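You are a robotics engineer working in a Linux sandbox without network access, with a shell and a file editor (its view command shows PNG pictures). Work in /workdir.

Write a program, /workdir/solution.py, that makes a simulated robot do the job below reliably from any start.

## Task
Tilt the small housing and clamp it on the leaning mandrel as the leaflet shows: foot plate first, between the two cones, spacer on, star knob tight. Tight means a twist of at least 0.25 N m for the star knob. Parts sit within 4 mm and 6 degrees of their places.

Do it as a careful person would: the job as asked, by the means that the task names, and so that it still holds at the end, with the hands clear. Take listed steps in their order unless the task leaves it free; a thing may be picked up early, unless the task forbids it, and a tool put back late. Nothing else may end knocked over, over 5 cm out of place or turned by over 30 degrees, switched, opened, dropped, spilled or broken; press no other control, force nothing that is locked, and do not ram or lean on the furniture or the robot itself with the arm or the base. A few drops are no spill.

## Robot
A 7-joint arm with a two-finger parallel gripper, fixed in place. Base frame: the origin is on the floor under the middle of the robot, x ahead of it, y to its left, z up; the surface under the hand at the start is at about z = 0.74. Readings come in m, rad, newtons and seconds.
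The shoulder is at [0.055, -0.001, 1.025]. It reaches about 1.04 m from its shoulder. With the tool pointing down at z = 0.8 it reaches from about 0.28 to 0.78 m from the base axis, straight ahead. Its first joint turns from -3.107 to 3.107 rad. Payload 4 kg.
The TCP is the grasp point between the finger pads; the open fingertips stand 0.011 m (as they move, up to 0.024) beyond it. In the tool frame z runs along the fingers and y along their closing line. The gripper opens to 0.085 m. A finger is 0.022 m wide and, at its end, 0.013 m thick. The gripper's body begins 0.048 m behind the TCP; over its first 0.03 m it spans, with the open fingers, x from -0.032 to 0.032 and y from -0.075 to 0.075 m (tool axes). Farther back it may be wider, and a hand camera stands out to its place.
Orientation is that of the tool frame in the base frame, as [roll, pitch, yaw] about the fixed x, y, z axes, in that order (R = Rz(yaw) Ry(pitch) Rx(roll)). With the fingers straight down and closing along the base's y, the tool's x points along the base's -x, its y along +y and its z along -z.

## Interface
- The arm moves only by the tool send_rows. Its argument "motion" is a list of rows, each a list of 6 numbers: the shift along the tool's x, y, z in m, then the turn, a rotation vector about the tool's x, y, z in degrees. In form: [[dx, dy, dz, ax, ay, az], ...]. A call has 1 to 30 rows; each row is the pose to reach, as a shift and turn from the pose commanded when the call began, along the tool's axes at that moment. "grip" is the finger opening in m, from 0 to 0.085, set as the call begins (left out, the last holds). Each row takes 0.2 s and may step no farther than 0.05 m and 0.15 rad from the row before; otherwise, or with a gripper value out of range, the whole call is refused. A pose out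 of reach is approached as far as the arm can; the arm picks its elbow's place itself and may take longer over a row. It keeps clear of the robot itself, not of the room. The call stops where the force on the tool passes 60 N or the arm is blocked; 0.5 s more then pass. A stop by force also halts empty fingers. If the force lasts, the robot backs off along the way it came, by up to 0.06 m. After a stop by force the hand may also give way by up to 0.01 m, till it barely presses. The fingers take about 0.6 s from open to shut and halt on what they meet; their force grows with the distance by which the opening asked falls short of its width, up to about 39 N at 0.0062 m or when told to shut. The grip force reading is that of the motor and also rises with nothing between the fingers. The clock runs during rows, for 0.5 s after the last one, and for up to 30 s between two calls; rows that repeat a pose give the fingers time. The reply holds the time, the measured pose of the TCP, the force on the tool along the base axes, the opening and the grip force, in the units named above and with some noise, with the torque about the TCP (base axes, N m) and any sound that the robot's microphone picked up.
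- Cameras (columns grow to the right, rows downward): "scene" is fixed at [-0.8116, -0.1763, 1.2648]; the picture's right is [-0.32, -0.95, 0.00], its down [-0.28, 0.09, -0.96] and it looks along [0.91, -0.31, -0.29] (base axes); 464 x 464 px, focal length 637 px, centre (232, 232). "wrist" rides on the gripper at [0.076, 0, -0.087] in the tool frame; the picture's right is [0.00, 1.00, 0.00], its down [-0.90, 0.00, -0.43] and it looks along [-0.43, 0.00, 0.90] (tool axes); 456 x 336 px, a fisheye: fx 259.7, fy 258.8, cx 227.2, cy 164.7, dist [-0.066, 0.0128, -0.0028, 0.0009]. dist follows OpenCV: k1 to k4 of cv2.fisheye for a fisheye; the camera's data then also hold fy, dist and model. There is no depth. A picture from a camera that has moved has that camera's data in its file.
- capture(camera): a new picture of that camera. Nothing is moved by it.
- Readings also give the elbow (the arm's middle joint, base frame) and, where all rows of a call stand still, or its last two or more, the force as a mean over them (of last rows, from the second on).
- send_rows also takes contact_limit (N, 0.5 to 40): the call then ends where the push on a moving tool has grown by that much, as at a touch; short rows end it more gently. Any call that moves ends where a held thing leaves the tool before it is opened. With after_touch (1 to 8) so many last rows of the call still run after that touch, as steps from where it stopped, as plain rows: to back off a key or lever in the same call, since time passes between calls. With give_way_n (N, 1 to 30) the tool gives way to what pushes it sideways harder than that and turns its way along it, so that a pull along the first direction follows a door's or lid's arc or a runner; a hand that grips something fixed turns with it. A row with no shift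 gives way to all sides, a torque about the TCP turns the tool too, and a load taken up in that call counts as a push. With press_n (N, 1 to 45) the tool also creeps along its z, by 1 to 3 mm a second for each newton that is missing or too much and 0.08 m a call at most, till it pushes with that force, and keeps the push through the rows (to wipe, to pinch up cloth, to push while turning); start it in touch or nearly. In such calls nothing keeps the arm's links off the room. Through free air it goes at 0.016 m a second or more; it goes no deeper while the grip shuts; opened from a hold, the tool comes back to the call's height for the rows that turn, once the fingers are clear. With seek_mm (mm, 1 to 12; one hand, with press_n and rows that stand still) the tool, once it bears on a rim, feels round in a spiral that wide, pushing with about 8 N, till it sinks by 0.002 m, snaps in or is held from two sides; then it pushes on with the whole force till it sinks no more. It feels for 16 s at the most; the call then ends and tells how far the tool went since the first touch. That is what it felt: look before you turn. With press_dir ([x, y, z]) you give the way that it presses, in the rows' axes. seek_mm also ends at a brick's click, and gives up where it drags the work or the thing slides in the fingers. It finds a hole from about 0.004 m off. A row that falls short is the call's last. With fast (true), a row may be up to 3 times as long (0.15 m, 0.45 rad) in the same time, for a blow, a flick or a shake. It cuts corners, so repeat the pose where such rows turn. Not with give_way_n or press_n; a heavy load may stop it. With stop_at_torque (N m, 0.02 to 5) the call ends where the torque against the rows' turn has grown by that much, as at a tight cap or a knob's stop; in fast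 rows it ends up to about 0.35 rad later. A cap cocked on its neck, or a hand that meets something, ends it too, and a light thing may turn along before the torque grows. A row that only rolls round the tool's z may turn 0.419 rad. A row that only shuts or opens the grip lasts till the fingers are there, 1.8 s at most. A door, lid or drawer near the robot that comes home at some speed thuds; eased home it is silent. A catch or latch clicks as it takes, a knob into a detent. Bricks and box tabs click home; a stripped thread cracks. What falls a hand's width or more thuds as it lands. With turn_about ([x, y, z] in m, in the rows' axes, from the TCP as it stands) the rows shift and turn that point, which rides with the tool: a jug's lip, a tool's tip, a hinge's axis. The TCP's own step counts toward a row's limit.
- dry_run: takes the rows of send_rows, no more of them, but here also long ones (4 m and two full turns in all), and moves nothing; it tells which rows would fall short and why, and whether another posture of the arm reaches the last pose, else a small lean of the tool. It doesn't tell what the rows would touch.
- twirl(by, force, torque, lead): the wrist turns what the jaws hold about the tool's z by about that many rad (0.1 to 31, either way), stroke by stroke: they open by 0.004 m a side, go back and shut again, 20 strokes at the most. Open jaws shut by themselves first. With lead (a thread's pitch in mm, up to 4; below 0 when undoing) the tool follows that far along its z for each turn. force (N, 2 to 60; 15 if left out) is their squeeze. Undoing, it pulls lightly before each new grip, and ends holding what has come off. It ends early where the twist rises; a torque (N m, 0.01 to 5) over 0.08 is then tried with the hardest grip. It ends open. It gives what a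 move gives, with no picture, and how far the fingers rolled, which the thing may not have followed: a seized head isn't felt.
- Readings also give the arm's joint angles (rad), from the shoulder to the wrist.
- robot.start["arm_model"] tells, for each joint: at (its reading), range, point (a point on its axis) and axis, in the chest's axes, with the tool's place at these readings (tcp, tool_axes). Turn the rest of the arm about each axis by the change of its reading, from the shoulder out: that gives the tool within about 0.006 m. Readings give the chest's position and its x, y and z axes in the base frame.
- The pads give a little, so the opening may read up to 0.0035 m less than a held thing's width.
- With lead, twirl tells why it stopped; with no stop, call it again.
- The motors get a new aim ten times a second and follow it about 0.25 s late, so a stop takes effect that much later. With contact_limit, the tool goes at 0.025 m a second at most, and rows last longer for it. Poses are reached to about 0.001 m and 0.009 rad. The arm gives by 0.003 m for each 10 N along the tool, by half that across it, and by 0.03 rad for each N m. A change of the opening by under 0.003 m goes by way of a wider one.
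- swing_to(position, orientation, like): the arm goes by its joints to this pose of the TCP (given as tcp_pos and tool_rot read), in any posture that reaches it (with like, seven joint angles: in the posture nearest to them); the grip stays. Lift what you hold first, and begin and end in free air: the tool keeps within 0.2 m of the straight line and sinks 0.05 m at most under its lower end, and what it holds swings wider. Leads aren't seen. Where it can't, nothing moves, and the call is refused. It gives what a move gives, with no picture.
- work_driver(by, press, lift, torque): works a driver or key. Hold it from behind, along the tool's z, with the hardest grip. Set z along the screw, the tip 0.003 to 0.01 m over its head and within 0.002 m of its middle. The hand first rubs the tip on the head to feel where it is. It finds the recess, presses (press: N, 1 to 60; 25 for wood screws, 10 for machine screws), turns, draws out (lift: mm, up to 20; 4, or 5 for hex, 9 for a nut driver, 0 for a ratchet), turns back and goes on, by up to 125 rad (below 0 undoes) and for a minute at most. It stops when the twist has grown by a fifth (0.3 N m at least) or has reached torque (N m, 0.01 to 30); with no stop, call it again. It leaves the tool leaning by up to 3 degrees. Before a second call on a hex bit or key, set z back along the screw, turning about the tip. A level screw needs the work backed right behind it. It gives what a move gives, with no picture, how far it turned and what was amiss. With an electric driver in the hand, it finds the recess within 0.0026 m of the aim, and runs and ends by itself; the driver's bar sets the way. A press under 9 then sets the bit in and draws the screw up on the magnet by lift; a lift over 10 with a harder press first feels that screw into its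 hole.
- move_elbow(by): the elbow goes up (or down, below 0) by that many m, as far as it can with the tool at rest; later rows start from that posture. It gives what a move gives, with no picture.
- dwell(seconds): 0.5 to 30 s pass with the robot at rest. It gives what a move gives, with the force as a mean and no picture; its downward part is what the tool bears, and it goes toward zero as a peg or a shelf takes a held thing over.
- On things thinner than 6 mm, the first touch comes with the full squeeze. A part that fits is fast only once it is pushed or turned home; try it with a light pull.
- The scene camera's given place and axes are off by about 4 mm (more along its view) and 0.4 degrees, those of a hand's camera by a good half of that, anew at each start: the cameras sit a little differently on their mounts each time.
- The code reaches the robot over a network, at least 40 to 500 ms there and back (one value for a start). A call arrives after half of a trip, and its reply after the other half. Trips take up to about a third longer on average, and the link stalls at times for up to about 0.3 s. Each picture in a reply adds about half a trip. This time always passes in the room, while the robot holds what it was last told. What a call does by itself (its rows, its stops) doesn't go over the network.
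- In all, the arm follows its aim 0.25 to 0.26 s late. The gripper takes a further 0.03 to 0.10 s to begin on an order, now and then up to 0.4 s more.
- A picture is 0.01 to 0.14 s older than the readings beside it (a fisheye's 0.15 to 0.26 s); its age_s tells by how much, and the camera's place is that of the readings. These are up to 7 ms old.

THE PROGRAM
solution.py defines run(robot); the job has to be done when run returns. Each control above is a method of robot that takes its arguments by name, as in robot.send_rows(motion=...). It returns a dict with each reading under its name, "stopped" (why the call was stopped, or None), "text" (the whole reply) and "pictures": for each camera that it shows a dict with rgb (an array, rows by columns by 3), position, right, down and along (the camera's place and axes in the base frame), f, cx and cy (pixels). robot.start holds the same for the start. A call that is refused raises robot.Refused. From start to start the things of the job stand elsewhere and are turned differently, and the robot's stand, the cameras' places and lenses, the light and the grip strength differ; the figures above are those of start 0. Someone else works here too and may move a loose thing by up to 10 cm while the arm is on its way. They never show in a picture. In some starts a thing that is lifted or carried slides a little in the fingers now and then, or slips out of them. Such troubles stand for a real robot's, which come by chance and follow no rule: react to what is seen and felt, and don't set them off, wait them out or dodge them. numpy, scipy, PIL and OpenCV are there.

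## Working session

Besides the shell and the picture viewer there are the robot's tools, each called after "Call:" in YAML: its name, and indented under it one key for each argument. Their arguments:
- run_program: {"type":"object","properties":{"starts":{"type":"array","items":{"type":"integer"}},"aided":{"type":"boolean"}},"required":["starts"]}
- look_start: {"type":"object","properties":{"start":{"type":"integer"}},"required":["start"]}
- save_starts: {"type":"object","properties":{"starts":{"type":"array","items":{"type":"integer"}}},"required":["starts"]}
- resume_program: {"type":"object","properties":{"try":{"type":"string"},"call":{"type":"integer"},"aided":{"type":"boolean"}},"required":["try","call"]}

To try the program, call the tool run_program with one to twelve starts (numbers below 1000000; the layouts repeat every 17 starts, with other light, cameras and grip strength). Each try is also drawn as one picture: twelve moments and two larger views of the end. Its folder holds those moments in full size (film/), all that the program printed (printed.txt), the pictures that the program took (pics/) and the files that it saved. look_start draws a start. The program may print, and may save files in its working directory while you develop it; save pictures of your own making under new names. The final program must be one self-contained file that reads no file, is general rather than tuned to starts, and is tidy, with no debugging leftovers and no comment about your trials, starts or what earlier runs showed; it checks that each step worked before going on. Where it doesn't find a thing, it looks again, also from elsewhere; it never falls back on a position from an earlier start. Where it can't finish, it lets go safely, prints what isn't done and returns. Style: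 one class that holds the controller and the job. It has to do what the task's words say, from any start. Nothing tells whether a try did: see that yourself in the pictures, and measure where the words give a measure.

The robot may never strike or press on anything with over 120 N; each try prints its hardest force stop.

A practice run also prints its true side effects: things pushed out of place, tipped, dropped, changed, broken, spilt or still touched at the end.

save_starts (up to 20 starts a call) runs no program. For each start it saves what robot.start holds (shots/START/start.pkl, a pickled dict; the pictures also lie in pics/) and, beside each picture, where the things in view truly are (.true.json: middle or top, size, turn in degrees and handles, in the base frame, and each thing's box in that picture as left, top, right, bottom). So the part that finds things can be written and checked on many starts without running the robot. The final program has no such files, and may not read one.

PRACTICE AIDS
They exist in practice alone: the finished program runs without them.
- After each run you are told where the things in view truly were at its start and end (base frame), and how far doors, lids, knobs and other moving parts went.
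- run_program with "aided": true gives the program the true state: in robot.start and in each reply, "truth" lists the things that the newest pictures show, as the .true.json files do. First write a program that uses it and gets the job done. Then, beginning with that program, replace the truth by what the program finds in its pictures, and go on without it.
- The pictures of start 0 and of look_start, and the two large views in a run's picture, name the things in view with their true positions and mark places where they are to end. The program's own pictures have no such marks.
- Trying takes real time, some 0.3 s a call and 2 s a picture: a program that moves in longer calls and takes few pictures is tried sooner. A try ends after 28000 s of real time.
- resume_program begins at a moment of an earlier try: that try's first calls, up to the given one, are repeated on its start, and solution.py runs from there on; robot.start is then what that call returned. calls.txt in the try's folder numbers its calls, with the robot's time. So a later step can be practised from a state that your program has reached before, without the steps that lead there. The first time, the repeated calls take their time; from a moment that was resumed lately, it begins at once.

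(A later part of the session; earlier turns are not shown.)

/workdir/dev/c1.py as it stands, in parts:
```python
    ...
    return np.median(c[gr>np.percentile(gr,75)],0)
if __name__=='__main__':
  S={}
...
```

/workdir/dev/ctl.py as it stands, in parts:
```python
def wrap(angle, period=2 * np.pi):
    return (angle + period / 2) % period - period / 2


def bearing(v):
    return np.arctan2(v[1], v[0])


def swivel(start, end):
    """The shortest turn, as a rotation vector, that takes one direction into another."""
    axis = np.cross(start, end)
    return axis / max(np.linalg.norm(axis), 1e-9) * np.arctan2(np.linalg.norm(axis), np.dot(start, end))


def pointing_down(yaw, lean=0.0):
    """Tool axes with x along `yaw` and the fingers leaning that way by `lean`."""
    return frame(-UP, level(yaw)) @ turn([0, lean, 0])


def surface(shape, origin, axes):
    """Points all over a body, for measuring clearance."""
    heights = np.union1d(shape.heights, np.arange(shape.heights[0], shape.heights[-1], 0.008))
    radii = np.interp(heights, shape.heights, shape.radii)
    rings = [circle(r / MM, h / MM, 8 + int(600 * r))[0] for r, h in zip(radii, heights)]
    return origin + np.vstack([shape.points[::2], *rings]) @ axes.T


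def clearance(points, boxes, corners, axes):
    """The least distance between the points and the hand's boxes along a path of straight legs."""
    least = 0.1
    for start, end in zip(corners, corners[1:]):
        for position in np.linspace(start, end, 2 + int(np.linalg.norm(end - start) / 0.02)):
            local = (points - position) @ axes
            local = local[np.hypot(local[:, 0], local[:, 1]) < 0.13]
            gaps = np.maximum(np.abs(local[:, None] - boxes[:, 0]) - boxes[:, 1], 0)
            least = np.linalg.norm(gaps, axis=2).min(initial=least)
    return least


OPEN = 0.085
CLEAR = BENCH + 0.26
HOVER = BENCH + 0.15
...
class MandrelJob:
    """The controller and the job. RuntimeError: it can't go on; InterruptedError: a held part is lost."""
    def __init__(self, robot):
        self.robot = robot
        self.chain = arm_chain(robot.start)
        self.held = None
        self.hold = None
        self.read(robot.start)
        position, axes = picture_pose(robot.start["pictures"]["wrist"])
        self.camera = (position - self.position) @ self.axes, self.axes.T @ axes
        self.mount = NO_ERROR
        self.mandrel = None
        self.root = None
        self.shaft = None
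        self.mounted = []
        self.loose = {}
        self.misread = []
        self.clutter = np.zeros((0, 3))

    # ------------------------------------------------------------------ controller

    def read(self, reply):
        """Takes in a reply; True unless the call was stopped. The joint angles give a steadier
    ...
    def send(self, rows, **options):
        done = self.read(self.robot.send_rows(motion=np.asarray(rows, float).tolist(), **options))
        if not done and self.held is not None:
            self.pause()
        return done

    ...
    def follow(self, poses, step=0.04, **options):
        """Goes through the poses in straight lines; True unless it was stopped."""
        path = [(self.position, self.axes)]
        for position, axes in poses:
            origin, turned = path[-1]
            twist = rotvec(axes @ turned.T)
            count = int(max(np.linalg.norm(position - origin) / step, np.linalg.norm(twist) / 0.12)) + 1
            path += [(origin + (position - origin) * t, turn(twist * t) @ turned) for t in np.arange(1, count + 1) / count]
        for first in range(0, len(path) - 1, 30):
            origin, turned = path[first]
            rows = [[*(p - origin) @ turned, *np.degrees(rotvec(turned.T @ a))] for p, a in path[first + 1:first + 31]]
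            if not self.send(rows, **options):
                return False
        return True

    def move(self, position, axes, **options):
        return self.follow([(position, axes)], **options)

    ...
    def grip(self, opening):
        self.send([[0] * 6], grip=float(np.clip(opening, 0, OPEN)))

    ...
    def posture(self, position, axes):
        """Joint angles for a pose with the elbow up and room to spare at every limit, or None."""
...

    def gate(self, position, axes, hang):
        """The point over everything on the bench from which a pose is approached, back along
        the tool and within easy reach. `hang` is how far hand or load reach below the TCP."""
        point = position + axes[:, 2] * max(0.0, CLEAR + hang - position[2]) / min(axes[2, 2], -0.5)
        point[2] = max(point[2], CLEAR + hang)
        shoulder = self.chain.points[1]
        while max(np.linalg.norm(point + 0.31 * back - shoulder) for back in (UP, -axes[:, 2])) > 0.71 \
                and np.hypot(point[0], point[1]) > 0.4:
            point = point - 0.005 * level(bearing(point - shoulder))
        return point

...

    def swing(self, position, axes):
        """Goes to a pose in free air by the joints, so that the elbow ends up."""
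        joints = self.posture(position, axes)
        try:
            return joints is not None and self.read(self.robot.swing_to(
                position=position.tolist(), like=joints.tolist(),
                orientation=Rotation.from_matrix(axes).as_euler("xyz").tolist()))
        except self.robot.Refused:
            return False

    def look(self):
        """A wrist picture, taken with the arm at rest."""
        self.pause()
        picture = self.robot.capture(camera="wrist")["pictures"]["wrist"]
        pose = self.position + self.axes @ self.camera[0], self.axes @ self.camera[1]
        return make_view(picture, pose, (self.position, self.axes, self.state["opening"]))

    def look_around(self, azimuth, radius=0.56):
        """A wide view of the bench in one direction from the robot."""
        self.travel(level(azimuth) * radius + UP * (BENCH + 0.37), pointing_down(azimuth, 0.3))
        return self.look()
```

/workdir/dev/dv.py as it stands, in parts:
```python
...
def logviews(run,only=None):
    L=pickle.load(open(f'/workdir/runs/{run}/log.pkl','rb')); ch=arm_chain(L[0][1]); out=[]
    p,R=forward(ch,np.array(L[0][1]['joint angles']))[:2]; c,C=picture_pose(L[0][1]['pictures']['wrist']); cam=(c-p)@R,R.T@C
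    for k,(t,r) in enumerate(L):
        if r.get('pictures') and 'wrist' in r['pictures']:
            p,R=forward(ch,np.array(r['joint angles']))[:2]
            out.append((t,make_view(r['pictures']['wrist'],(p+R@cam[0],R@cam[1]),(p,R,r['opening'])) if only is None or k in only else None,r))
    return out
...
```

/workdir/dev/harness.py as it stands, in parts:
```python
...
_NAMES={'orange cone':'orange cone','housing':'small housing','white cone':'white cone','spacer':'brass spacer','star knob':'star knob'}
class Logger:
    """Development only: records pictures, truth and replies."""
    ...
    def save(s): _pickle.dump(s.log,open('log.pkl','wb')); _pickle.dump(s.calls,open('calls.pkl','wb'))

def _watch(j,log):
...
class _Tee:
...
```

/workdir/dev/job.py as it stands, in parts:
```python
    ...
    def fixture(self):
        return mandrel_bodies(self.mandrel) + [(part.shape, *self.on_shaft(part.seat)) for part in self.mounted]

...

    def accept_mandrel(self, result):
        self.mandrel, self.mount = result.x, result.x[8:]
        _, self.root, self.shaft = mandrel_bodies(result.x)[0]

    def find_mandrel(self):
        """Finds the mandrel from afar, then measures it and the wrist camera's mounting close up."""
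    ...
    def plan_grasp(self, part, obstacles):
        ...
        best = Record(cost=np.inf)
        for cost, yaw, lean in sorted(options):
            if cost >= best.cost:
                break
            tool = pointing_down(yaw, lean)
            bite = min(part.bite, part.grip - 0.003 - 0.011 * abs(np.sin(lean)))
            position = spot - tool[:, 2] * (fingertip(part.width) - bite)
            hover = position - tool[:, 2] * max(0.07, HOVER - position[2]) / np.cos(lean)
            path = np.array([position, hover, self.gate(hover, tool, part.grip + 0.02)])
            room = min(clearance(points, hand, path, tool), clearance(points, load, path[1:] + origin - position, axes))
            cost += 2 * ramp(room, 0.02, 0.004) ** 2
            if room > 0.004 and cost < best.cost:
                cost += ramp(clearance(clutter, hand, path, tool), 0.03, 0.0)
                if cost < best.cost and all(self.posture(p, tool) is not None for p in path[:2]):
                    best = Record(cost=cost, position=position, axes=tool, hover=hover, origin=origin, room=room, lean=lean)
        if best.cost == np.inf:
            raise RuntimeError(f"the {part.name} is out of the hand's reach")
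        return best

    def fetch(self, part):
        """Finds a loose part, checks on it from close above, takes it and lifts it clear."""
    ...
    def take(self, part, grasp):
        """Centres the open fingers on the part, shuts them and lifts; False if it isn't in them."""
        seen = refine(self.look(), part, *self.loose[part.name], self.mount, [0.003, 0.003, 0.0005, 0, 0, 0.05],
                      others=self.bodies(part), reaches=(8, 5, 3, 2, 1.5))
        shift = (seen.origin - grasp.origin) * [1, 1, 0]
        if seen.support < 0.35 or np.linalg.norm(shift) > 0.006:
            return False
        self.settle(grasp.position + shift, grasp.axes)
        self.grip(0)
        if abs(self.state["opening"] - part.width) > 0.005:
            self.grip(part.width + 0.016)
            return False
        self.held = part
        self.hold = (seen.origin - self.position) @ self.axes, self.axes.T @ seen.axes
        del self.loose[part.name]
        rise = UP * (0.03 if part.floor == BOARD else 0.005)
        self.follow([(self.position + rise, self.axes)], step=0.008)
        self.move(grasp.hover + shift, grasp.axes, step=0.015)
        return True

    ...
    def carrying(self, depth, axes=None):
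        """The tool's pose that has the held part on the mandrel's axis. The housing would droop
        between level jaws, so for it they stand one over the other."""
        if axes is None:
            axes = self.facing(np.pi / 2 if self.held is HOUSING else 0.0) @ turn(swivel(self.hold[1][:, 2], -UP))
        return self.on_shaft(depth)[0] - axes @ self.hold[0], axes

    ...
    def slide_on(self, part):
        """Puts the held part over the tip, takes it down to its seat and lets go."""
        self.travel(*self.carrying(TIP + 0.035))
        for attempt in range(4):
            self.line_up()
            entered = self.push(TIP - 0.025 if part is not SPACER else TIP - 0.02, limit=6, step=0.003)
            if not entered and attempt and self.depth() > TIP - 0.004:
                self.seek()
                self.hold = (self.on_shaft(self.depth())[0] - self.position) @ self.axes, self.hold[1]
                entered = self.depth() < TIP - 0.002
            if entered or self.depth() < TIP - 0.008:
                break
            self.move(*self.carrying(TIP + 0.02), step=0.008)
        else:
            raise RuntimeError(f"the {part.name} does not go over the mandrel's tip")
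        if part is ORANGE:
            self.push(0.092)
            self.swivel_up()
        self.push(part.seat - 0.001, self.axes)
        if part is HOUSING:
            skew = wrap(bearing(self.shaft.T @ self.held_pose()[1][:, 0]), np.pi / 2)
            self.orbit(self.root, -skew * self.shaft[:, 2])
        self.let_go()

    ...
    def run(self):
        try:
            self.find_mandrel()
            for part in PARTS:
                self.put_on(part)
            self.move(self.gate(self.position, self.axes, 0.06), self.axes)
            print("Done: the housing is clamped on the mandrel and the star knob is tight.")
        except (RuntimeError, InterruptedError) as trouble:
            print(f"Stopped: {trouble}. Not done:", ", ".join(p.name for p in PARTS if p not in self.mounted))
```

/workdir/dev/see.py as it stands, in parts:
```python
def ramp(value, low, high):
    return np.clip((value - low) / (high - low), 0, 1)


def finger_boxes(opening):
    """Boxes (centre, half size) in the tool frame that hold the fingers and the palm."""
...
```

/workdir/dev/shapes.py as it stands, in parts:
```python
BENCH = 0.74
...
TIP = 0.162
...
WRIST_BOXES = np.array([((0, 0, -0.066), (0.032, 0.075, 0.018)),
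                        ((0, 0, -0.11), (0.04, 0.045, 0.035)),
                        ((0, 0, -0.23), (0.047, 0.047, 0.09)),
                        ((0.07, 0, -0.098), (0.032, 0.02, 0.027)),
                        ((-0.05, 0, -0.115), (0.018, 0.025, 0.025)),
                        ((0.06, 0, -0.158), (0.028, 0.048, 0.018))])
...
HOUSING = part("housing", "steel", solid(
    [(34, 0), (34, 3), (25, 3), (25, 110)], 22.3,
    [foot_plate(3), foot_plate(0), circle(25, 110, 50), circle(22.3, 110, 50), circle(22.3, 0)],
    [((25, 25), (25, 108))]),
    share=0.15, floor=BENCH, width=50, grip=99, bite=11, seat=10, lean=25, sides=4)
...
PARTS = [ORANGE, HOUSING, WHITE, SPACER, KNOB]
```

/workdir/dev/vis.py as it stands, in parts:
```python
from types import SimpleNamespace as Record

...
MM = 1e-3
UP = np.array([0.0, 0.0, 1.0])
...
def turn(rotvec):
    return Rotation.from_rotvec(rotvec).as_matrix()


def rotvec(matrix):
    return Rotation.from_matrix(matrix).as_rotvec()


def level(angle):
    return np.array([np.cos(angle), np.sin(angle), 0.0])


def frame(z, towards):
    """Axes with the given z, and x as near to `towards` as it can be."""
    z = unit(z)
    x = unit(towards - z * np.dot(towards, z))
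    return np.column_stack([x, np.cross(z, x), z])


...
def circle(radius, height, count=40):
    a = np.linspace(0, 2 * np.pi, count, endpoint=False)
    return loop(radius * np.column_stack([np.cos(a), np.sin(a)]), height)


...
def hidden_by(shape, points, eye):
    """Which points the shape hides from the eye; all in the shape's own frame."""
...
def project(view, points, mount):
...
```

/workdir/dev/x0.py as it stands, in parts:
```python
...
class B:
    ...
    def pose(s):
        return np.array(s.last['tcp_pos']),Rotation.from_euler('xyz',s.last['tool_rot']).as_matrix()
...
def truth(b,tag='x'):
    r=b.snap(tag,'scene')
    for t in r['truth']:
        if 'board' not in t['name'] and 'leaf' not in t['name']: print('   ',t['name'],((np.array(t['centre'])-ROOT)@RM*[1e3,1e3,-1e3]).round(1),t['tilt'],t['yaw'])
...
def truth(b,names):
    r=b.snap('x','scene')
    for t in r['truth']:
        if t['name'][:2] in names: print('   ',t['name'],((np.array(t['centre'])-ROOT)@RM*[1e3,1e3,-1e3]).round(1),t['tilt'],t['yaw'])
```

Call:
run_program:
  starts: [6]
  aided: true

```text
start 6: the program ran to its end; ended at 159 s after 47 calls; force stops 0; side effects: none; picture: runs/015_start6/film.png
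truly, at the start (base frame, m): orange cone middle [0.405, 0.296, 0.776], turned -32.0 degrees; small housing middle [0.198, 0.49, 0.795], turned 110.0 degrees; white cone middle [0.474, 0.253, 0.766], turned -32.0 degrees; brass spacer middle [0.549, 0.207, 0.757], turned -32.0 degrees; star knob middle [0.601, 0.366, 0.754], turned 12.0 degrees
truly, at the end (base frame, m): orange cone middle [0.405, 0.296, 0.776], turned -32.0 degrees; small housing middle [0.198, 0.49, 0.795], turned 110.0 degrees; white cone middle [0.474, 0.253, 0.766], turned -32.0 degrees; brass spacer middle [0.549, 0.207, 0.757], turned -32.0 degrees; star knob middle [0.601, 0.366, 0.754], turned 12.0 degrees; peg board middle [0.477, 0.252, 0.757], turned -32.0 degrees
[[-3.05, 3.05], [-2.2, 2.2], [-3.05, 3.05], [0.03, 2.53], [-3.05, 3.05], [-2.04, 2.04], [-3.05, 3.05]]
0 model 20.2 box 1 touch 19.4 [-0.2 -0.8  0.9] [0.03, 0.03, -0.01] [ 0.3  1.   0.5  1.3 -0.5  1.   0.9] stopped in row 17: the force on the tool changed by as much as was asked; the commanded pose now lies on the row's line, as far along as the tool got
50 model 21.4 box 1 touch 20.2 [-1.   0.6  1.6] [-0.01, 0.03, -0.02] [ 0.   1.   0.4  2.  -2.1  1.   2.7] stopped in row 16: the force on the tool changed by as much as was asked; the commanded pose now lies on the row's line, as far along as the tool got
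60 model 19.6 box 1 touch 19.2 [ 0.  -0.7  0.7] [-0.04, -0.04, -0.04] [-0.   1.1  0.4  2.  -2.2  1.3  2.8] stopped in row 19: the force on the tool changed by as much as was asked; the commanded pose now lies on the row's line, as far along as the tool got
70 model 33.1 box 11 touch 17.0 [-0.1 -0.3  0.7] [0.02, 0.02, 0.03] [-0.   1.2  0.4  2.  -2.3  1.6  2.9] stopped in row 25: the force on the tool changed by as much as was asked; the commanded pose now lies on the row's line, as far along as the tool got
80 model 51.3 box 11 touch 35.5 [-0.5 -1.1 -0.1] [0.0, 0.0, -0.02] [-1.2  2.1 -1.4  1.9 -0.4 -0.2  2.5] stopped in row 26: the force on the tool changed by as much as was asked; the commanded pose now lies on the row's line, as far along as the tool got
-30 model 23.0 box 1 touch 23.2 [0.3 0.9 0.3] [0.02, -0.03, 0.0] [-0.3  0.9 -0.3  1.8 -0.7  0.2 -1.7] stopped in row 17: the force on the tool changed by as much as was asked; the commanded pose now lies on the row's line, as far along as the tool got
-40 model 22.5 box 1 touch 22.2 [ 0.  -0.7  1.3] [0.0, 0.01, 0.05] [-0.4  0.9 -0.2  1.9 -1.9  0.3 -0.5] stopped in row 18: the force on the tool changed by as much as was asked; the commanded pose now lies on the row's line, as far along as the tool got
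-50 model 32.5 box 10 touch 20.3 [0.3 0.4 0. ] [0.03, 0.02, -0.01] [-0.2  1.   0.1  2.  -2.1  0.8 -0.3] stopped in row 24: the force on the tool changed by as much as was asked; the commanded pose now lies on the row's line, as far along as the tool got
-60 model 52.8 box 10 touch 22.1 [ 0.4  0.3 -0.1] [0.03, 0.01, -0.02] [-0.2  1.1  0.1  2.  -2.2  1.1 -0.2] None
```

```bash
cd /workdir/runs/015_start6; ls pics; python3 - <<'EOF'
import cv2,glob,numpy as np
fs=sorted(glob.glob('pics/*scene.png'))
ims=[cv2.imread(f) for f in fs][-8:]
ims=[cv2.resize(i[200:464,170:464],None,fx=1.4,fy=1.4) for i in ims]
cv2.imwrite('/workdir/dev/a.png',np.vstack([np.hstack(ims[:4]),np.hstack(ims[4:])]))
EOF
```

```text
000_scene.json
000_scene.png
000_wrist.json
000_wrist.png
007_scene.json
007_scene.png
014_scene.json
014_scene.png
021_scene.json
021_scene.png
028_scene.json
028_scene.png
036_scene.json
036_scene.png
044_scene.json
044_scene.png
049_scene.json
049_scene.png
056_scene.json
056_scene.png
064_scene.json
064_scene.png
```

View /workdir/dev/a.png

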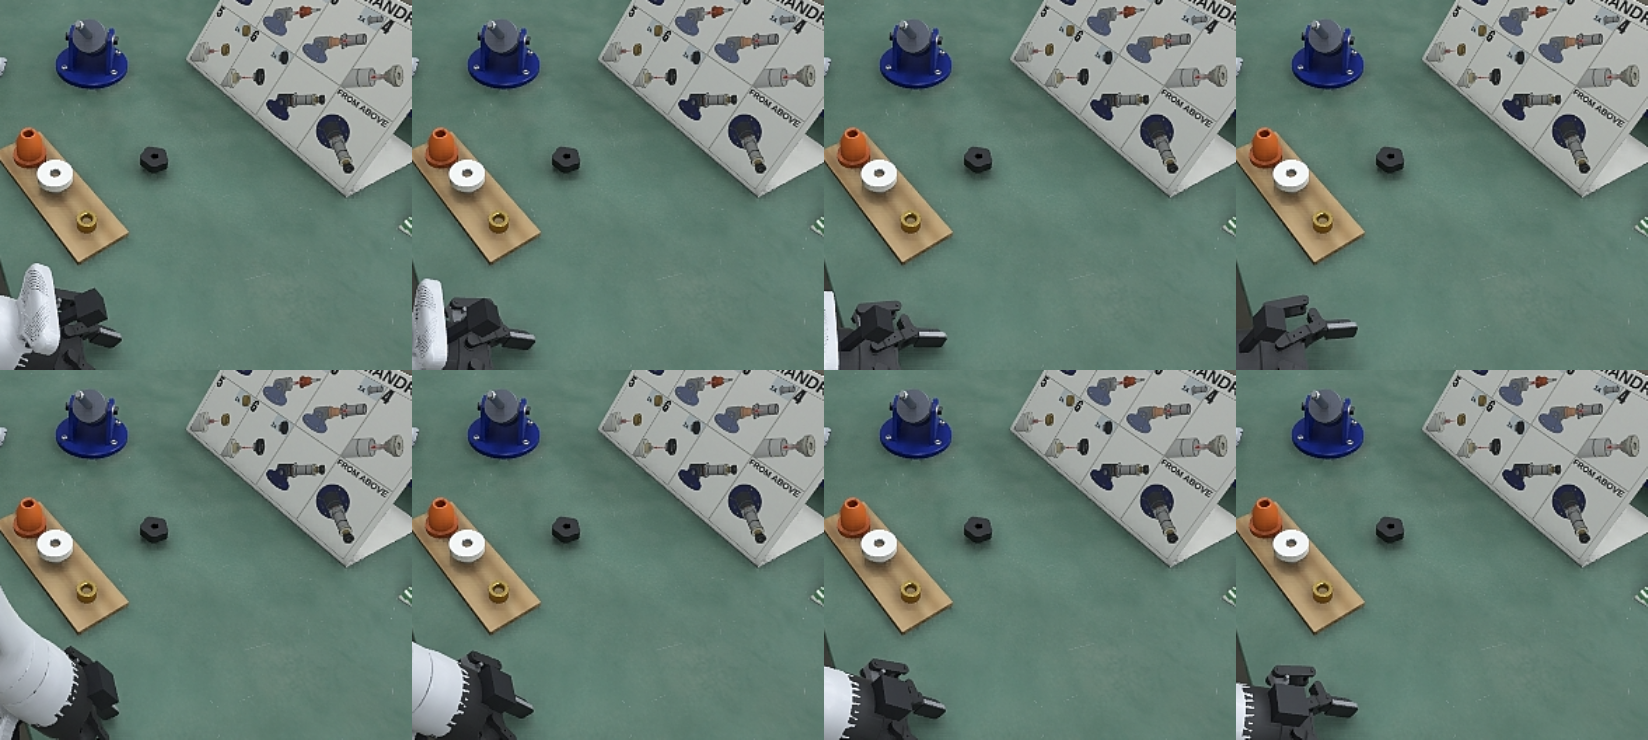

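```bash
cd /workdir/dev; mkdir -p old1; cp vis.py see.py shapes.py find.py kin.py ctl.py job.py harness.py old1/
python3 - <<'EOF'
import re
s=open('ctl.py').read()
a=s.index('def clearance'); b=s.index('OPEN = 0.085')
s=s[:a]+'''def steps(poses, step):
    """Poses along straight legs through the given ones, near enough to each other for one row each."""
    path = [poses[0]]
    for position, axes in poses[1:]:
        origin, turned = path[-1]
        twist = rotvec(axes @ turned.T)
        count = int(max(np.linalg.norm(position - origin) / step, np.linalg.norm(twist) / 0.12)) + 1
        path += [(origin + (position - origin) * t, turn(twist * t) @ turned) for t in np.arange(1, count + 1) / count]
    return path


def hand_boxes(opening):
    return np.vstack([finger_boxes(opening), WRIST_BOXES])


def lowest(boxes, axes):
    """The height of the boxes' lowest corner over the origin of their frame."""
    return np.min(boxes[:, 0] @ axes[2] - boxes[:, 1] @ np.abs(axes[2]))


def clearance(points, boxes, poses):
    """The least distance, up to 0.04 m, between the points and the boxes in any of the poses."""
    low, high = (boxes[:, 0] - boxes[:, 1]).min(axis=0), (boxes[:, 0] + boxes[:, 1]).max(axis=0)
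    least = 0.04
    for position, axes in poses:
        local = (points - position) @ axes
        local = local[((local > low - least) & (local < high + least)).all(axis=1)]
        gaps = np.maximum(np.abs(local[:, None] - boxes[:, 0]) - boxes[:, 1], 0)
        least = np.linalg.norm(gaps, axis=2).min(initial=least)
    return least


def load_clearance(points, part, hold, poses):
    """The same for a part that rides with the tool; `hold` is its pose in the tool's frame."""
    shape, least = part.shape, 0.04
    for position, axes in poses:
        local = (points - position - axes @ hold[0]) @ (axes @ hold[1])
        height = np.clip(local[:, 2], 0, part.height)
        outside = np.maximum(np.hypot(local[:, 0], local[:, 1]) - part.radius, 0)
        least = np.hypot(outside, local[:, 2] - height).min(initial=least)
    return least


'''+s[b:]
s=s.replace('''        path = [(self.position, self.axes)]
        for position, axes in poses:
            origin, turned = path[-1]
            twist = rotvec(axes @ turned.T)
            count = int(max(np.linalg.norm(position - origin) / step, np.linalg.norm(twist) / 0.12)) + 1
            path += [(origin + (position - origin) * t, turn(twist * t) @ turned) for t in np.arange(1, count + 1) / count]
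''','''        path = steps([(self.position, self.axes), *poses], step)
''')
a=s.index('    def gate(self'); b=s.index('    def swing(self')
s=s[:a]+'''    def gate(self, position, axes, height=CLEAR):
        """The point at `height` or above from which a pose is approached: back along the tool,
        and within easy reach."""
        point = position + axes[:, 2] * max(0.0, height - position[2]) / min(axes[2, 2], -0.6)
        point[2] = max(point[2], height)
        shoulder = self.chain.points[1]
        while max(np.linalg.norm(point + 0.31 * back - shoulder) for back in (UP, -axes[:, 2])) > 0.71 \\
                and np.hypot(point[0], point[1]) > 0.4:
            point = point - 0.005 * level(bearing(point - shoulder))
        return point

    def route(self, position, axes, height):
        """Poses that lead up to `height`, round the base with the hand or its load upright, and to a pose."""
        plumb = -self.hold[1][:, 2] if self.held is not None and self.hold[1][2, 2] < -0.8 else UP
        gates = [self.gate(self.position, self.axes, height), self.gate(position, axes, height)]
        upright = [turn(swivel(a @ plumb, -UP)) @ a for a in (self.axes, axes)]
        ends = np.array([[bearing(p), np.hypot(p[0], p[1]), p[2], wrap(bearing(a[:, 0]) - bearing(p))]
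                         for p, a in zip(gates, upright)])
        ends[0, 3] = self.joints[6] + wrap(ends[0, 3] - self.joints[6])
        poses = [(gates[0], self.axes)]
        for azimuth, radius, z, roll in np.linspace(*ends, 2 + int(np.abs(ends[1] - ends[0]) @ [4, 0, 0, 1])):
            poses.append((level(azimuth) * radius + UP * z,
                          turn(UP * (azimuth + roll - bearing(upright[1][:, 0]))) @ upright[1]))
        return [*poses, (gates[1], axes), (position, axes)]

    def travel(self, position, axes):
        """Takes the empty hand to a pose, over everything on the bench."""
        poses = self.route(position, axes, CLEAR)
        if abs(self.joints[2]) > 0.8 and self.follow(poses[:1]) and self.swing(*poses[-2]):
            poses = poses[-1:]
        if self.follow(poses):
            return
        if not (self.position[2] > CLEAR - 0.02 and self.swing(self.gate(position, axes), axes) and self.move(position, axes)):
            raise RuntimeError(f"the arm was stopped on its way ({self.state['stopped']})")

    def carry(self, position, axes):
        """Takes the held part to a pose, lifting it no higher than the things in between ask for."""
        points, hand = np.vstack([self.obstacles(self.held), self.clutter]), hand_boxes(self.state["opening"])
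        routes = []
        for height in np.arange(max(self.position[2], BENCH + self.held.height + 0.045), CLEAR + 0.13, 0.025):
            poses = self.route(position, axes, height)
            path = steps(poses, 0.02)
            routes.append((min(clearance(points, hand, path), load_clearance(points, self.held, self.hold, path), 0.018), poses))
            if routes[-1][0] == 0.018:
                break
        if not self.follow(max(routes, key=lambda route: route[0])[1], step=0.025):
            raise RuntimeError(f"the arm was stopped on its way ({self.state['stopped']})")

'''+s[b:]
s=s.replace('CLEAR = BENCH + 0.26','CLEAR = BENCH + 0.29')
s=s.replace('''        self.clutter = np.zeros((0, 3))
''','''        self.clutter = np.zeros((0, 3))
        self.bumps = np.zeros((0, 3))
''')
open('ctl.py','w').write(s)

s=open('job.py').read()
s=s.replace('''    def accept_mandrel(''','''    def obstacles(self, but):
        return np.vstack([self.bumps, *(surface(*body) for body in self.bodies(but))])

    def viewpoint(self, target, avoid, nearest=0.24):
        """A clear pose from which the wrist camera sees a point, from a direction unlike those to avoid."""
        points, bodies, hand = np.vstack([self.obstacles(None), self.clutter]), self.fixture(), hand_boxes(OPEN)
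        around = target + circle(15, 15, 6)[0]
        options = []
        for yaw, lean, distance in product(np.arange(12) * np.pi / 6, (-0.3, 0.0), nearest + np.array([0, 0.06, 0.14])):
            axes = pointing_down(bearing(target) + yaw, lean)
            along = axes @ self.camera[1][:, 2]
            eye = target - distance * along
            position = eye - axes @ self.camera[0]
            hidden = np.any([hidden_by(shape, (around - o) @ a, (eye - o) @ a) for shape, o, a in bodies], axis=0)
            cost = 6 * distance + lean + 0.04 * wrap(yaw) ** 2 + 2 * hidden.mean()
            options.append((cost + sum(2 * ramp(along @ other, 0.2, 1.0) ** 2 for other in avoid), position, axes))
        for _, position, axes in sorted(options, key=lambda option: option[0]):
            path = steps([(self.gate(position, axes), axes), (position, axes)], 0.02)
            if clearance(points, hand, path) > 0.025 and self.posture(position, axes) is not None:
                return position, axes
        axes = pointing_down(bearing(target), 0.3)
        return self.gate(target - 0.1 * axes[:, 2], axes), axes

    def accept_mandrel(''')
s=s.replace('''path = np.array([position, hover, self.gate(hover, tool, part.grip + 0.02)])
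            room = min(clearance(points, hand, path, tool), clearance(points, load, path[1:] + origin - position, axes))''','''path = steps([(p, tool) for p in (position, hover, self.gate(hover, tool))], 0.02)
            room = clearance(points, hand, path)''').replace("clearance(clutter, hand, path, tool)","clearance(clutter, hand, path)").replace("for p in path[:2])","for p in (position, hover))")
s=s.replace("        self.move(grasp.hover + shift, grasp.axes, step=0.015)\n","")
s=s.replace("self.travel(*self.carrying(","self.carry(*self.carrying(").replace("self.gate(self.position, self.axes, 0.06)","self.gate(self.position, self.axes, CLEAR + 0.03)")
open('job.py','w').write(s)
s=open('vis.py').read()
s=s.replace("from types import","from itertools import product\nfrom types import")
open('vis.py','w').write(s)
EOF
cat > x2_tail.py <<'EOF'

def run(robot):
    global print
    print=_Tee()
    np.set_printoptions(suppress=True,linewidth=200,precision=3)
    log=Logger(robot); j=MandrelJob(log); log.job=j; _watch(j,log)
    rng=np.random.default_rng(int(abs(robot.start['pictures']['scene']['position'][0])*1e6)+SEED)
    try:
        j.find_mandrel()
        for part in [PARTS[k] for k in rng.permutation(5)]:
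            try:
                j.fetch(part)
                mode=rng.choice(['way','tip','toss'],p=[0.3,0.35,0.35])
                if mode=='toss':
                    c=j.root+j.shaft[:,2]*0.2; c=c+level(bearing(c))*0.06; c[2]=BENCH+0.1+part.height/2
                    A=pointing_down(bearing(c)+rng.choice([-1.4,-0.9,0.9,1.4]),rng.uniform(0.8,1.3))
                    if j.posture(c,A) is None or clearance(j.obstacles(part),hand_boxes(0.085),[(c,A)])<0.02: mode='tip'
                    else:
                        j.carry(c,A); j.held=None
                        j.send([[0,0,0,0,6*k,0] for k in (1,2)],grip=OPEN)
                if mode!='toss':
                    got=[]; f=j.follow; j.follow=lambda poses,**k:(got.append(poses),True)[1]
                    j.carry(*j.carrying(TIP+0.035)); j.follow=f
                    path=steps([(j.position,j.axes),*got[0]],0.025)
                    k=int(rng.uniform(0.1,0.8)*len(path)) if mode=='way' else len(path)-1-rng.integers(0,5)
                    j.follow(path[1:k+1],step=0.03)
                    j.held=None
                    j.send([[*(p-j.position)@j.axes,*np.degrees(rotvec(j.axes.T@a))] for p,a in path[k+1:k+2]] or [[0]*6],grip=OPEN)
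            except InterruptedError as e:
                mode='real'
            except RuntimeError as e:
                print('Stopped',e); continue
            at=j.position+j.axes@j.hold[0]; tilt=np.degrees(np.arccos((j.axes@j.hold[1])[2,2]))
            j.grip(OPEN)
            j.look_around(bearing(at)); log.log[-1]=('wide '+part.name,log.log[-1][1])
            t=log.truth.get(_NAMES[part.name])
            if t is None or t['centre'][2]<0.7:
                print('left the bench?',part.name,mode,at,t); continue
            c=np.array(t['centre']); dirs=[]
            print('left the hand',part.name[:7],mode,'h%.0f t%.0f'%((at[2]-BENCH)*1e3,tilt),'-> d%.0f z%.0f tilt'%(np.linalg.norm((c-at)[:2])*1e3,(c[2]-BENCH)*1e3),t['tilt'],((c-j.root)@turn(UP*j.mandrel[3])*1e3).round()[:2])
            j.bumps=np.vstack([j.bumps,c+circle(30,part.height/2/MM,12)[0],c+circle(30,0,12)[0]])
            for n in range(3):
                j.travel(*j.viewpoint(c+rng.normal(0,0.008,3)*[1,1,0],dirs,0.28 if part is HOUSING else 0.24))
                dirs.append(j.look().axes[:,2]); log.log[-1]=('near '+part.name,log.log[-1][1])
            j.mounted=[]; j.search_skip=True
            j.loose[part.name]=(c-UP*part.height/2,np.eye(3))
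    finally: log.save()
SEED=1
EOF
cat harness.py x2_tail.py > t_tail.py; sh build.sh t_tail.py
```

```text
1218 ../solution.py
```

Call:
run_program:
  starts: [1,2,3,5,8,9,10,13,14,15,16,17]
  aided: true

```text
start 1: the program ran to its end; ended at 406 s after 178 calls; force stops 0; side effects: pm drive was dropped, not set down; pm housing was dropped, not set down; pm knob was dropped, not set down; pm spacer was dropped, not set down; picture: runs/016_start1/film.png
truly, at the start (base frame, m): orange cone middle [0.519, 0.293, 0.776], turned -68.0 degrees; small housing middle [0.337, 0.383, 0.795], turned -149.0 degrees; white cone middle [0.55, 0.216, 0.766], turned -68.0 degrees; brass spacer middle [0.582, 0.135, 0.757], turned -68.0 degrees; star knob middle [0.638, 0.386, 0.754], turned -64.0 degrees; peg board middle [0.551, 0.214, 0.757], turned -68.0 degrees
truly, at the end (base frame, m): orange cone middle [0.432, 0.378, 0.767], turned -53.0 degrees; small housing middle [0.371, 0.268, 0.774], turned 153.0 degrees; white cone middle [0.502, 0.358, 0.76], turned -117.0 degrees; brass spacer middle [0.392, 0.494, 0.748], turned -11.0 degrees; star knob middle [0.352, 0.525, 0.758], turned -59.0 degrees; leaflet middle [0.657, 0.662, 0.873], turned -57.0 degrees; peg board middle [0.551, 0.214, 0.757], turned -68.0 degrees
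left the hand white c way h130 t0 -> d57 z20 tilt 55 [251.  72.]
left the hand housing tip h222 t44 -> d165 z34 tilt 100 [304. -78.]
left the hand orange  way h200 t0 -> d9 z27 tilt 0 [204.   8.]
left the hand spacer tip h228 t50 -> d60 z8 tilt 180 [89.  0.]
left the hand star kn tip h230 t50 -> d106 z18 tilt 44 [ 51. -30.]

start 2: the program ran to its end; ended at 324 s after 158 calls; force stops 0; side effects: pm knob was dropped, not set down; pm spacer was dropped, not set down; pm housing was dropped, not set down; picture: runs/016_start2/film.png
truly, at the start (base frame, m): orange cone middle [0.301, 0.25, 0.776], turned -37.0 degrees; small housing middle [0.181, 0.615, 0.795], turned 125.0 degrees; white cone middle [0.367, 0.201, 0.766], turned -37.0 degrees; brass spacer middle [0.438, 0.149, 0.757], turned -37.0 degrees; star knob middle [0.551, 0.202, 0.754], turned -133.0 degrees; peg board middle [0.369, 0.199, 0.757], turned -37.0 degrees
truly, at the end (base frame, m): orange cone middle [0.297, 0.246, 0.776], turned -34.0 degrees; small housing middle [0.496, 0.522, 0.77], turned 167.0 degrees; white cone middle [0.387, 0.319, 0.757], turned -23.0 degrees; brass spacer middle [0.337, 0.487, 0.762], turned 37.0 degrees; star knob middle [0.427, 0.538, 0.754], turned -154.0 degrees; leaflet middle [0.673, 0.643, 0.873], turned -33.0 degrees; peg board middle [0.367, 0.196, 0.757], turned -36.0 degrees
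left the hand star kn tip h228 t44 -> d219 z14 tilt 0 [-36. 108.]
left the hand white c way h99 t0 -> d87 z17 tilt 180 [165.  13.]
left the hand spacer tip h225 t37 -> d166 z22 tilt 0 [-10.   8.]
left the hand orange  way h94 t0 -> d7 z36 tilt 0 [211. -87.]
left the hand housing tip h272 t50 -> d264 z30 tilt 95 [ -3. 171.]

start 3: the program ran to its end; ended at 414 s after 166 calls; force stops 0; side effects: pm knob was dropped, not set down; pm housing was dropped, not set down; pm press was dropped, not set down; pm spacer was dropped, not set down; picture: runs/016_start3/film.png
truly, at the start (base frame, m): orange cone middle [0.551, 0.233, 0.776], turned -60.0 degrees; small housing middle [0.371, 0.354, 0.795], turned -41.0 degrees; white cone middle [0.592, 0.162, 0.766], turned -60.0 degrees; brass spacer middle [0.637, 0.086, 0.757], turned -60.0 degrees; star knob middle [0.751, 0.23, 0.754], turned 107.0 degrees
truly, at the end (base frame, m): orange cone middle [0.514, 0.242, 0.776], turned -52.0 degrees; small housing middle [0.386, 0.244, 0.77], turned -66.0 degrees; white cone middle [0.513, 0.169, 0.76], turned 66.0 degrees; brass spacer middle [0.499, 0.284, 0.748], turned 42.0 degrees; star knob middle [0.44, 0.383, 0.755], turned 60.0 degrees; peg board middle [0.595, 0.159, 0.757], turned -60.0 degrees
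left the hand white c tip h230 t50 -> d130 z20 tilt 55 [282.   3.]
left the hand spacer way h221 t0 -> d33 z17 tilt 180 [199.  16.]
left the hand star kn tip h231 t50 -> d95 z15 tilt 4 [ 57. -13.]
left the hand housing tip h231 t50 -> d102 z30 tilt 95 [ 177. -101.]
left the hand orange  way h122 t1 -> d18 z36 tilt 0 [212.  22.]

start 5: the program ran to its end; ended at 344 s after 174 calls; force stops 0; side effects: pm drive was dropped, not set down; pm spacer was dropped, not set down; pm housing was dropped, not set down; pm knob was dropped, not set down; pm press was dropped, not set down; picture: runs/016_start5/film.png
truly, at the start (base frame, m): orange cone middle [0.436, 0.29, 0.776], turned -38.0 degrees; small housing middle [0.277, 0.461, 0.795], turned 74.0 degrees; white cone middle [0.5, 0.239, 0.766], turned -38.0 degrees; brass spacer middle [0.569, 0.185, 0.757], turned -38.0 degrees; star knob middle [0.668, 0.221, 0.754], turned -44.0 degrees
truly, at the end (base frame, m): orange cone middle [0.694, 0.263, 0.763], turned -28.0 degrees; small housing middle [0.545, 0.218, 0.776], turned -12.0 degrees; white cone middle [0.485, 0.341, 0.76], turned 67.0 degrees; brass spacer middle [0.429, 0.432, 0.748], turned -104.0 degrees; star knob middle [0.442, 0.21, 0.763], turned -15.0 degrees; peg board middle [0.501, 0.236, 0.757], turned -38.0 degrees
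left the hand spacer tip h231 t50 -> d80 z8 tilt 180 [ 74. -29.]
left the hand white c way h168 t1 -> d32 z17 tilt 0 [175.   6.]
left the hand housing tip h229 t50 -> d162 z36 tilt 92 [311.  28.]
left the hand orange  tip h230 t50 -> d238 z23 tilt 102 [311. 179.]
left the hand star kn tip h230 t50 -> d159 z23 tilt 90 [292. -74.]

start 8: the program ran to its end; ended at 424 s after 181 calls; force stops 0; side effects: pm spacer was dropped, not set down; pm knob was dropped, not set down; pm housing was dropped, not set down; pm drive was dropped, not set down; picture: runs/016_start8/film.png
truly, at the start (base frame, m): orange cone middle [0.439, 0.299, 0.776], turned -60.0 degrees; small housing middle [0.17, 0.675, 0.795], turned 19.0 degrees; white cone middle [0.481, 0.228, 0.766], turned -60.0 degrees; brass spacer middle [0.527, 0.18, 0.757], turned 71.0 degrees; star knob middle [0.688, 0.316, 0.754], turned -76.0 degrees; peg board middle [0.482, 0.225, 0.757], turned -60.0 degrees
truly, at the end (base frame, m): orange cone middle [0.408, 0.447, 0.763], turned -9.0 degrees; small housing middle [0.326, 0.239, 0.77], turned -67.0 degrees; white cone middle [0.446, 0.417, 0.76], turned 50.0 degrees; brass spacer middle [0.435, 0.319, 0.757], turned 102.0 degrees; star knob middle [0.058, 0.626, 0.754], turned 68.0 degrees
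left the hand orange  tip h230 t50 -> d25 z30 tilt 86 [172.  15.]
left the hand housing tip h244 t50 -> d141 z30 tilt 95 [ 252. -112.]
left the hand white c toss h102 t65 -> d17 z20 tilt 55 [112.  51.]
left the hand spacer way h205 t0 -> d12 z17 tilt 0 [199.  13.]
left the hand star kn tip h232 t50 -> d436 z14 tilt 0 [-192. -269.]

start 9: the program ran to its end; ended at 364 s after 179 calls; force stops 0; side effects: pm knob was dropped, not set down; pm housing was dropped, not set down; pm spacer was dropped, not set down; pm press was dropped, not set down; picture: runs/016_start9/film.png
truly, at the start (base frame, m): orange cone middle [0.475, 0.261, 0.776], turned -50.0 degrees; small housing middle [0.246, 0.398, 0.795], turned 12.0 degrees; white cone middle [0.527, 0.198, 0.766], turned -50.0 degrees; brass spacer middle [0.564, 0.147, 0.757], turned -21.0 degrees; star knob middle [0.585, 0.385, 0.754], turned -49.0 degrees
truly, at the end (base frame, m): orange cone middle [0.386, 0.378, 0.763], turned -125.0 degrees; small housing middle [0.471, 0.342, 0.77], turned -73.0 degrees; white cone middle [0.346, 0.237, 0.757], turned 99.0 degrees; brass spacer middle [0.444, 0.541, 0.755], turned 69.0 degrees; star knob middle [0.512, 0.512, 0.763], turned -160.0 degrees; peg board middle [0.529, 0.195, 0.757], turned -50.0 degrees; leaflet middle [0.662, 0.544, 0.873], turned -41.0 degrees
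left the hand housing way h182 t0 -> d75 z30 tilt 95 [188.  57.]
left the hand star kn tip h230 t50 -> d183 z23 tilt 90 [ 37. 141.]
left the hand white c tip h231 t50 -> d142 z17 tilt 0 [260. -91.]
left the hand spacer tip h226 t38 -> d184 z15 tilt 90 [-8. 82.]
left the hand orange  toss h111 t66 -> d90 z23 tilt 103 [134. -16.]

start 10: the program ran to its end; ended at 352 s after 176 calls; force stops 0; side effects: pm press was dropped, not set down; pm housing was dropped, not set down; pm knob was dropped, not set down; picture: runs/016_start10/film.png
truly, at the start (base frame, m): orange cone middle [0.424, -0.168, 0.776], turned -82.0 degrees; small housing middle [0.529, 0.397, 0.795], turned -150.0 degrees; white cone middle [0.436, -0.249, 0.766], turned -82.0 degrees; brass spacer middle [0.46, -0.315, 0.757], turned 16.0 degrees; star knob middle [0.669, -0.226, 0.754], turned 6.0 degrees; peg board middle [0.436, -0.252, 0.757], turned -82.0 degrees
truly, at the end (base frame, m): orange cone middle [0.489, -0.011, 0.763], turned -41.0 degrees; small housing middle [0.324, -0.185, 0.77], turned 160.0 degrees; white cone middle [0.501, 0.085, 0.757], turned -34.0 degrees; brass spacer middle [0.474, -0.223, 0.757], turned 62.0 degrees; star knob middle [0.457, 0.52, 0.758], turned -70.0 degrees; peg board middle [0.436, -0.252, 0.757], turned -82.0 degrees; leaflet middle [0.733, 0.08, 0.873], turned -98.0 degrees
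left the hand white c way h167 t0 -> d170 z17 tilt 180 [68. 15.]
left the hand star kn tip h229 t50 -> d499 z18 tilt 48 [-287. -241.]
left the hand housing tip h271 t50 -> d191 z30 tilt 95 [390.  -3.]
left the hand orange  toss h116 t74 -> d74 z23 tilt 103 [157.  53.]
left the hand spacer way h94 t0 -> d9 z17 tilt 0 [348. 146.]

start 13: the program ran to its end; ended at 412 s after 170 calls; force stops 0; side effects: pm housing was dropped, not set down; pm spacer was dropped, not set down; pm knob was dropped, not set down; pm drive was dropped, not set down; picture: runs/016_start13/film.png
truly, at the start (base frame, m): orange cone middle [0.344, 0.343, 0.776], turned -48.0 degrees; small housing middle [0.257, 0.524, 0.795], turned 29.0 degrees; white cone middle [0.399, 0.282, 0.766], turned -48.0 degrees; brass spacer middle [0.458, 0.216, 0.757], turned -48.0 degrees; star knob middle [0.571, 0.41, 0.754], turned -50.0 degrees; peg board middle [0.401, 0.28, 0.757], turned -48.0 degrees
truly, at the end (base frame, m): orange cone middle [0.49, 0.606, 0.763], turned 140.0 degrees; small housing middle [0.402, 0.368, 0.802], turned 15.0 degrees; white cone middle [0.457, 0.424, 0.757], turned -39.0 degrees; brass spacer middle [0.415, 0.416, 0.748], turned 49.0 degrees; star knob middle [0.309, 0.45, 0.754], turned 105.0 degrees; peg board middle [0.4, 0.278, 0.757], turned -48.0 degrees
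left the hand star kn tip h227 t44 -> d98 z14 tilt 180 [112. -89.]
left the hand white c toss h102 t66 -> d88 z17 tilt 180 [176.  47.]
left the hand spacer way h220 t6 -> d7 z8 tilt 0 [173.   3.]
left the hand orange  tip h223 t38 -> d194 z23 tilt 103 [  9. 126.]
left the hand housing way h247 t0 -> d14 z62 tilt 11 [215. -21.]

start 14: the program ran to its end; ended at 335 s after 164 calls; force stops 0; side effects: pm knob was dropped, not set down; pm drive was dropped, not set down; pm housing was dropped, not set down; picture: runs/016_start14/film.png
truly, at the start (base frame, m): orange cone middle [0.552, 0.293, 0.776], turned -52.0 degrees; small housing middle [0.194, 0.53, 0.795], turned -51.0 degrees; white cone middle [0.603, 0.228, 0.766], turned -52.0 degrees; brass spacer middle [0.658, 0.159, 0.757], turned -52.0 degrees; star knob middle [0.649, 0.373, 0.754], turned -48.0 degrees
truly, at the end (base frame, m): orange cone middle [0.437, 0.429, 0.767], turned 120.0 degrees; small housing middle [0.328, 0.235, 0.765], turned -41.0 degrees; white cone middle [0.587, 0.252, 0.767], turned -27.0 degrees; brass spacer middle [0.657, 0.16, 0.757], turned -53.0 degrees; star knob middle [0.426, 0.224, 0.758], turned -20.0 degrees; peg board middle [0.604, 0.226, 0.757], turned -51.0 degrees
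left the hand white c way h91 t0 -> d6 z27 tilt 6 [333.  96.]
left the hand star kn tip h229 t50 -> d125 z18 tilt 48 [253. -75.]
left the hand orange  tip h229 t50 -> d27 z27 tilt 0 [124.   3.]
left the hand housing tip h232 t50 -> d202 z25 tilt 100 [ 283. -153.]
left the hand spacer real h38 t0 -> d1 z17 tilt 0 [441. 146.]

start 15: the program ran to its end; ended at 317 s after 139 calls; force stops 0; side effects: pm spacer on the floor; pm housing on the floor; pm spacer was dropped, not set down; pm knob was dropped, not set down; pm drive was dropped, not set down; pm housing was dropped, not set down; picture: runs/016_start15/film.png
truly, at the start (base frame, m): orange cone middle [0.435, 0.202, 0.776], turned -46.0 degrees; small housing middle [0.212, 0.41, 0.795], turned -95.0 degrees; white cone middle [0.492, 0.143, 0.766], turned -46.0 degrees; brass spacer middle [0.553, 0.08, 0.757], turned -46.0 degrees; star knob middle [0.648, 0.377, 0.754], turned -33.0 degrees; peg board middle [0.494, 0.141, 0.757], turned -46.0 degrees
truly, at the end (base frame, m): orange cone middle [0.387, 0.363, 0.767], turned 50.0 degrees; small housing middle [0.397, -0.059, 0.03], turned -118.0 degrees; white cone middle [0.437, 0.454, 0.757], turned -14.0 degrees; star knob middle [0.267, 0.259, 0.763], turned 163.0 degrees; peg board middle [0.495, 0.139, 0.757], turned -46.0 degrees
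left the bench? housing tip [0.372 0.329 0.971] {'name': 'small housing', 'centre': [0.397, -0.059, 0.03], 'size': [0.068, 0.068, 0.11], 'yaw': -118.0, 'tilt': 95, 'foot_top_z': [-0.009, 0.068]}
left the hand orange  tip h227 t44 -> d31 z27 tilt 0 [129.  18.]
left the bench? spacer tip [0.371 0.329 0.97 ] {'name': 'brass spacer', 'centre': [-0.247, -0.021, 0.014], 'size': [0.03, 0.03, 0.016], 'yaw': -32.0, 'tilt': 90, 'foot_top_z': [-0.004, 0.033]}
left the hand white c toss h111 t78 -> d67 z17 tilt 180 [48. 96.]
left the hand star kn tip h230 t50 -> d126 z23 tilt 90 [ 192. -119.]

start 16: the program ran to its end; ended at 416 s after 165 calls; force stops 0; side effects: pm housing was dropped, not set down; pm press was dropped, not set down; pm drive was dropped, not set down; picture: runs/016_start16/film.png
truly, at the start (base frame, m): orange cone middle [0.544, 0.184, 0.776], turned -38.0 degrees; small housing middle [0.257, 0.528, 0.795], turned 138.0 degrees; white cone middle [0.609, 0.134, 0.766], turned -38.0 degrees; brass spacer middle [0.679, 0.08, 0.757], turned -38.0 degrees; star knob middle [0.673, 0.233, 0.754], turned 61.0 degrees
truly, at the end (base frame, m): orange cone middle [0.676, 0.371, 0.763], turned -37.0 degrees; small housing middle [0.61, 0.399, 0.77], turned -171.0 degrees; white cone middle [0.528, 0.097, 0.757], turned -72.0 degrees; brass spacer middle [0.559, 0.357, 0.748], turned -27.0 degrees; star knob middle [0.643, 0.457, 0.763], turned -6.0 degrees; peg board middle [0.611, 0.132, 0.757], turned -38.0 degrees; leaflet middle [0.726, 0.554, 0.873], turned -63.0 degrees
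left the hand star kn toss h105 t72 -> d99 z23 tilt 90 [ 64. 157.]
left the hand spacer toss h97 t64 -> d26 z8 tilt 180 [137.  53.]
left the hand orange  tip h225 t37 -> d144 z23 tilt 101 [111. 137.]
left the hand white c tip h230 t50 -> d232 z17 tilt 180 [380. -44.]
left the hand housing tip h231 t50 -> d120 z30 tilt 95 [109. 113.]

start 17: the program ran to its end; ended at 394 s after 173 calls; force stops 0; side effects: pm knob was dropped, not set down; pm press was dropped, not set down; pm spacer was dropped, not set down; picture: runs/016_start17/film.png
truly, at the start (base frame, m): orange cone middle [0.168, -0.47, 0.776], turned 175.0 degrees; small housing middle [0.298, -0.504, 0.795], turned -84.0 degrees; white cone middle [0.086, -0.463, 0.766], turned 175.0 degrees; brass spacer middle [0.024, -0.474, 0.757], turned -38.0 degrees; star knob middle [0.111, -0.715, 0.754], turned 48.0 degrees; peg board middle [0.083, -0.463, 0.757], turned 175.0 degrees
truly, at the end (base frame, m): orange cone middle [0.226, -0.587, 0.763], turned 17.0 degrees; small housing middle [0.3, -0.504, 0.795], turned -83.0 degrees; white cone middle [0.067, -0.631, 0.757], turned 131.0 degrees; brass spacer middle [0.329, -0.551, 0.748], turned 73.0 degrees; star knob middle [0.106, -0.582, 0.754], turned 54.0 degrees; peg board middle [0.083, -0.462, 0.757], turned 175.0 degrees
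left the hand white c tip h227 t44 -> d214 z17 tilt 180 [281. 170.]
left the hand spacer tip h227 t37 -> d65 z8 tilt 180 [ 96. -26.]
left the hand orange  way h118 t0 -> d99 z23 tilt 103 [167.  57.]
left the hand star kn tip h225 t37 -> d163 z14 tilt 180 [273. 113.]
Stopped the housing was not found
```

```bash
cd /workdir/dev; cat > ds.py <<'EOF'
from dv import *
import glob
NAMES={'orange cone':'orange cone','housing':'small housing','white cone':'white cone','spacer':'brass spacer','star knob':'star knob'}
BY={p.name:p for p in PARTS}
def cases(pattern='016_*'):
    out=[]
    for f in sorted(glob.glob('/workdir/runs/'+pattern)):
        run=os.path.basename(f); V=logviews(run)
        for k,(t,v,r) in enumerate(V):
            if t.startswith('wide ') and k+3<len(V)+0 and V[k+1][0].startswith('near '):
                name=t[5:]; T=None
                for q in V[k:k+4]:
                    T={x['name']:x for x in q[2].get('truth',[])}.get(NAMES[name],T)
                out.append(dict(run=run,name=name,wide=v,near=[q[1] for q in V[k+1:k+4]],truth=T,job=r['job']))
    return out
if __name__=='__main__':
    C=cases(); print(len(C))
    for c in C:
        for v in [c['wide'],*c['near']]: v.classes=v.edges=v.image=None
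    for nm in BY:
        ims=[]
        for c in C:
            if c['name']!=nm: continue
            for v in c['near'][:2]:
                p=project(v,np.array(c['truth']['centre']),c['job']['mandrel'][8:]).round().astype(int); R=75 if nm=='housing' else 50
                im=cv2.copyMakeBorder(v.rgb,R,R,R,R,0)[p[1]:p[1]+2*R,p[0]:p[0]+2*R]
                im=cv2.resize(im,(200,200),interpolation=cv2.INTER_CUBIC).copy(); cv2.putText(im,'%s t%d'%(c['run'][9:],c['truth']['tilt']),(2,12),0,0.45,(255,255,0),1); ims.append(im)
        while len(ims)%8: ims.append(np.zeros_like(ims[0]))
        cv2.imwrite('ds_%s.png'%nm[:3],np.vstack([np.hstack(ims[i:i+8]) for i in range(0,len(ims),8)])[...,::-1])
    a=np.vstack([cv2.imread('ds_%s.png'%n) for n in ('whi','sta')]); cv2.imwrite('a.png',a)
    a=np.vstack([cv2.imread('ds_%s.png'%n) for n in ('hou','spa')]); cv2.imwrite('b.png',a)
EOF
python3 ds.py
```

```text
57
```

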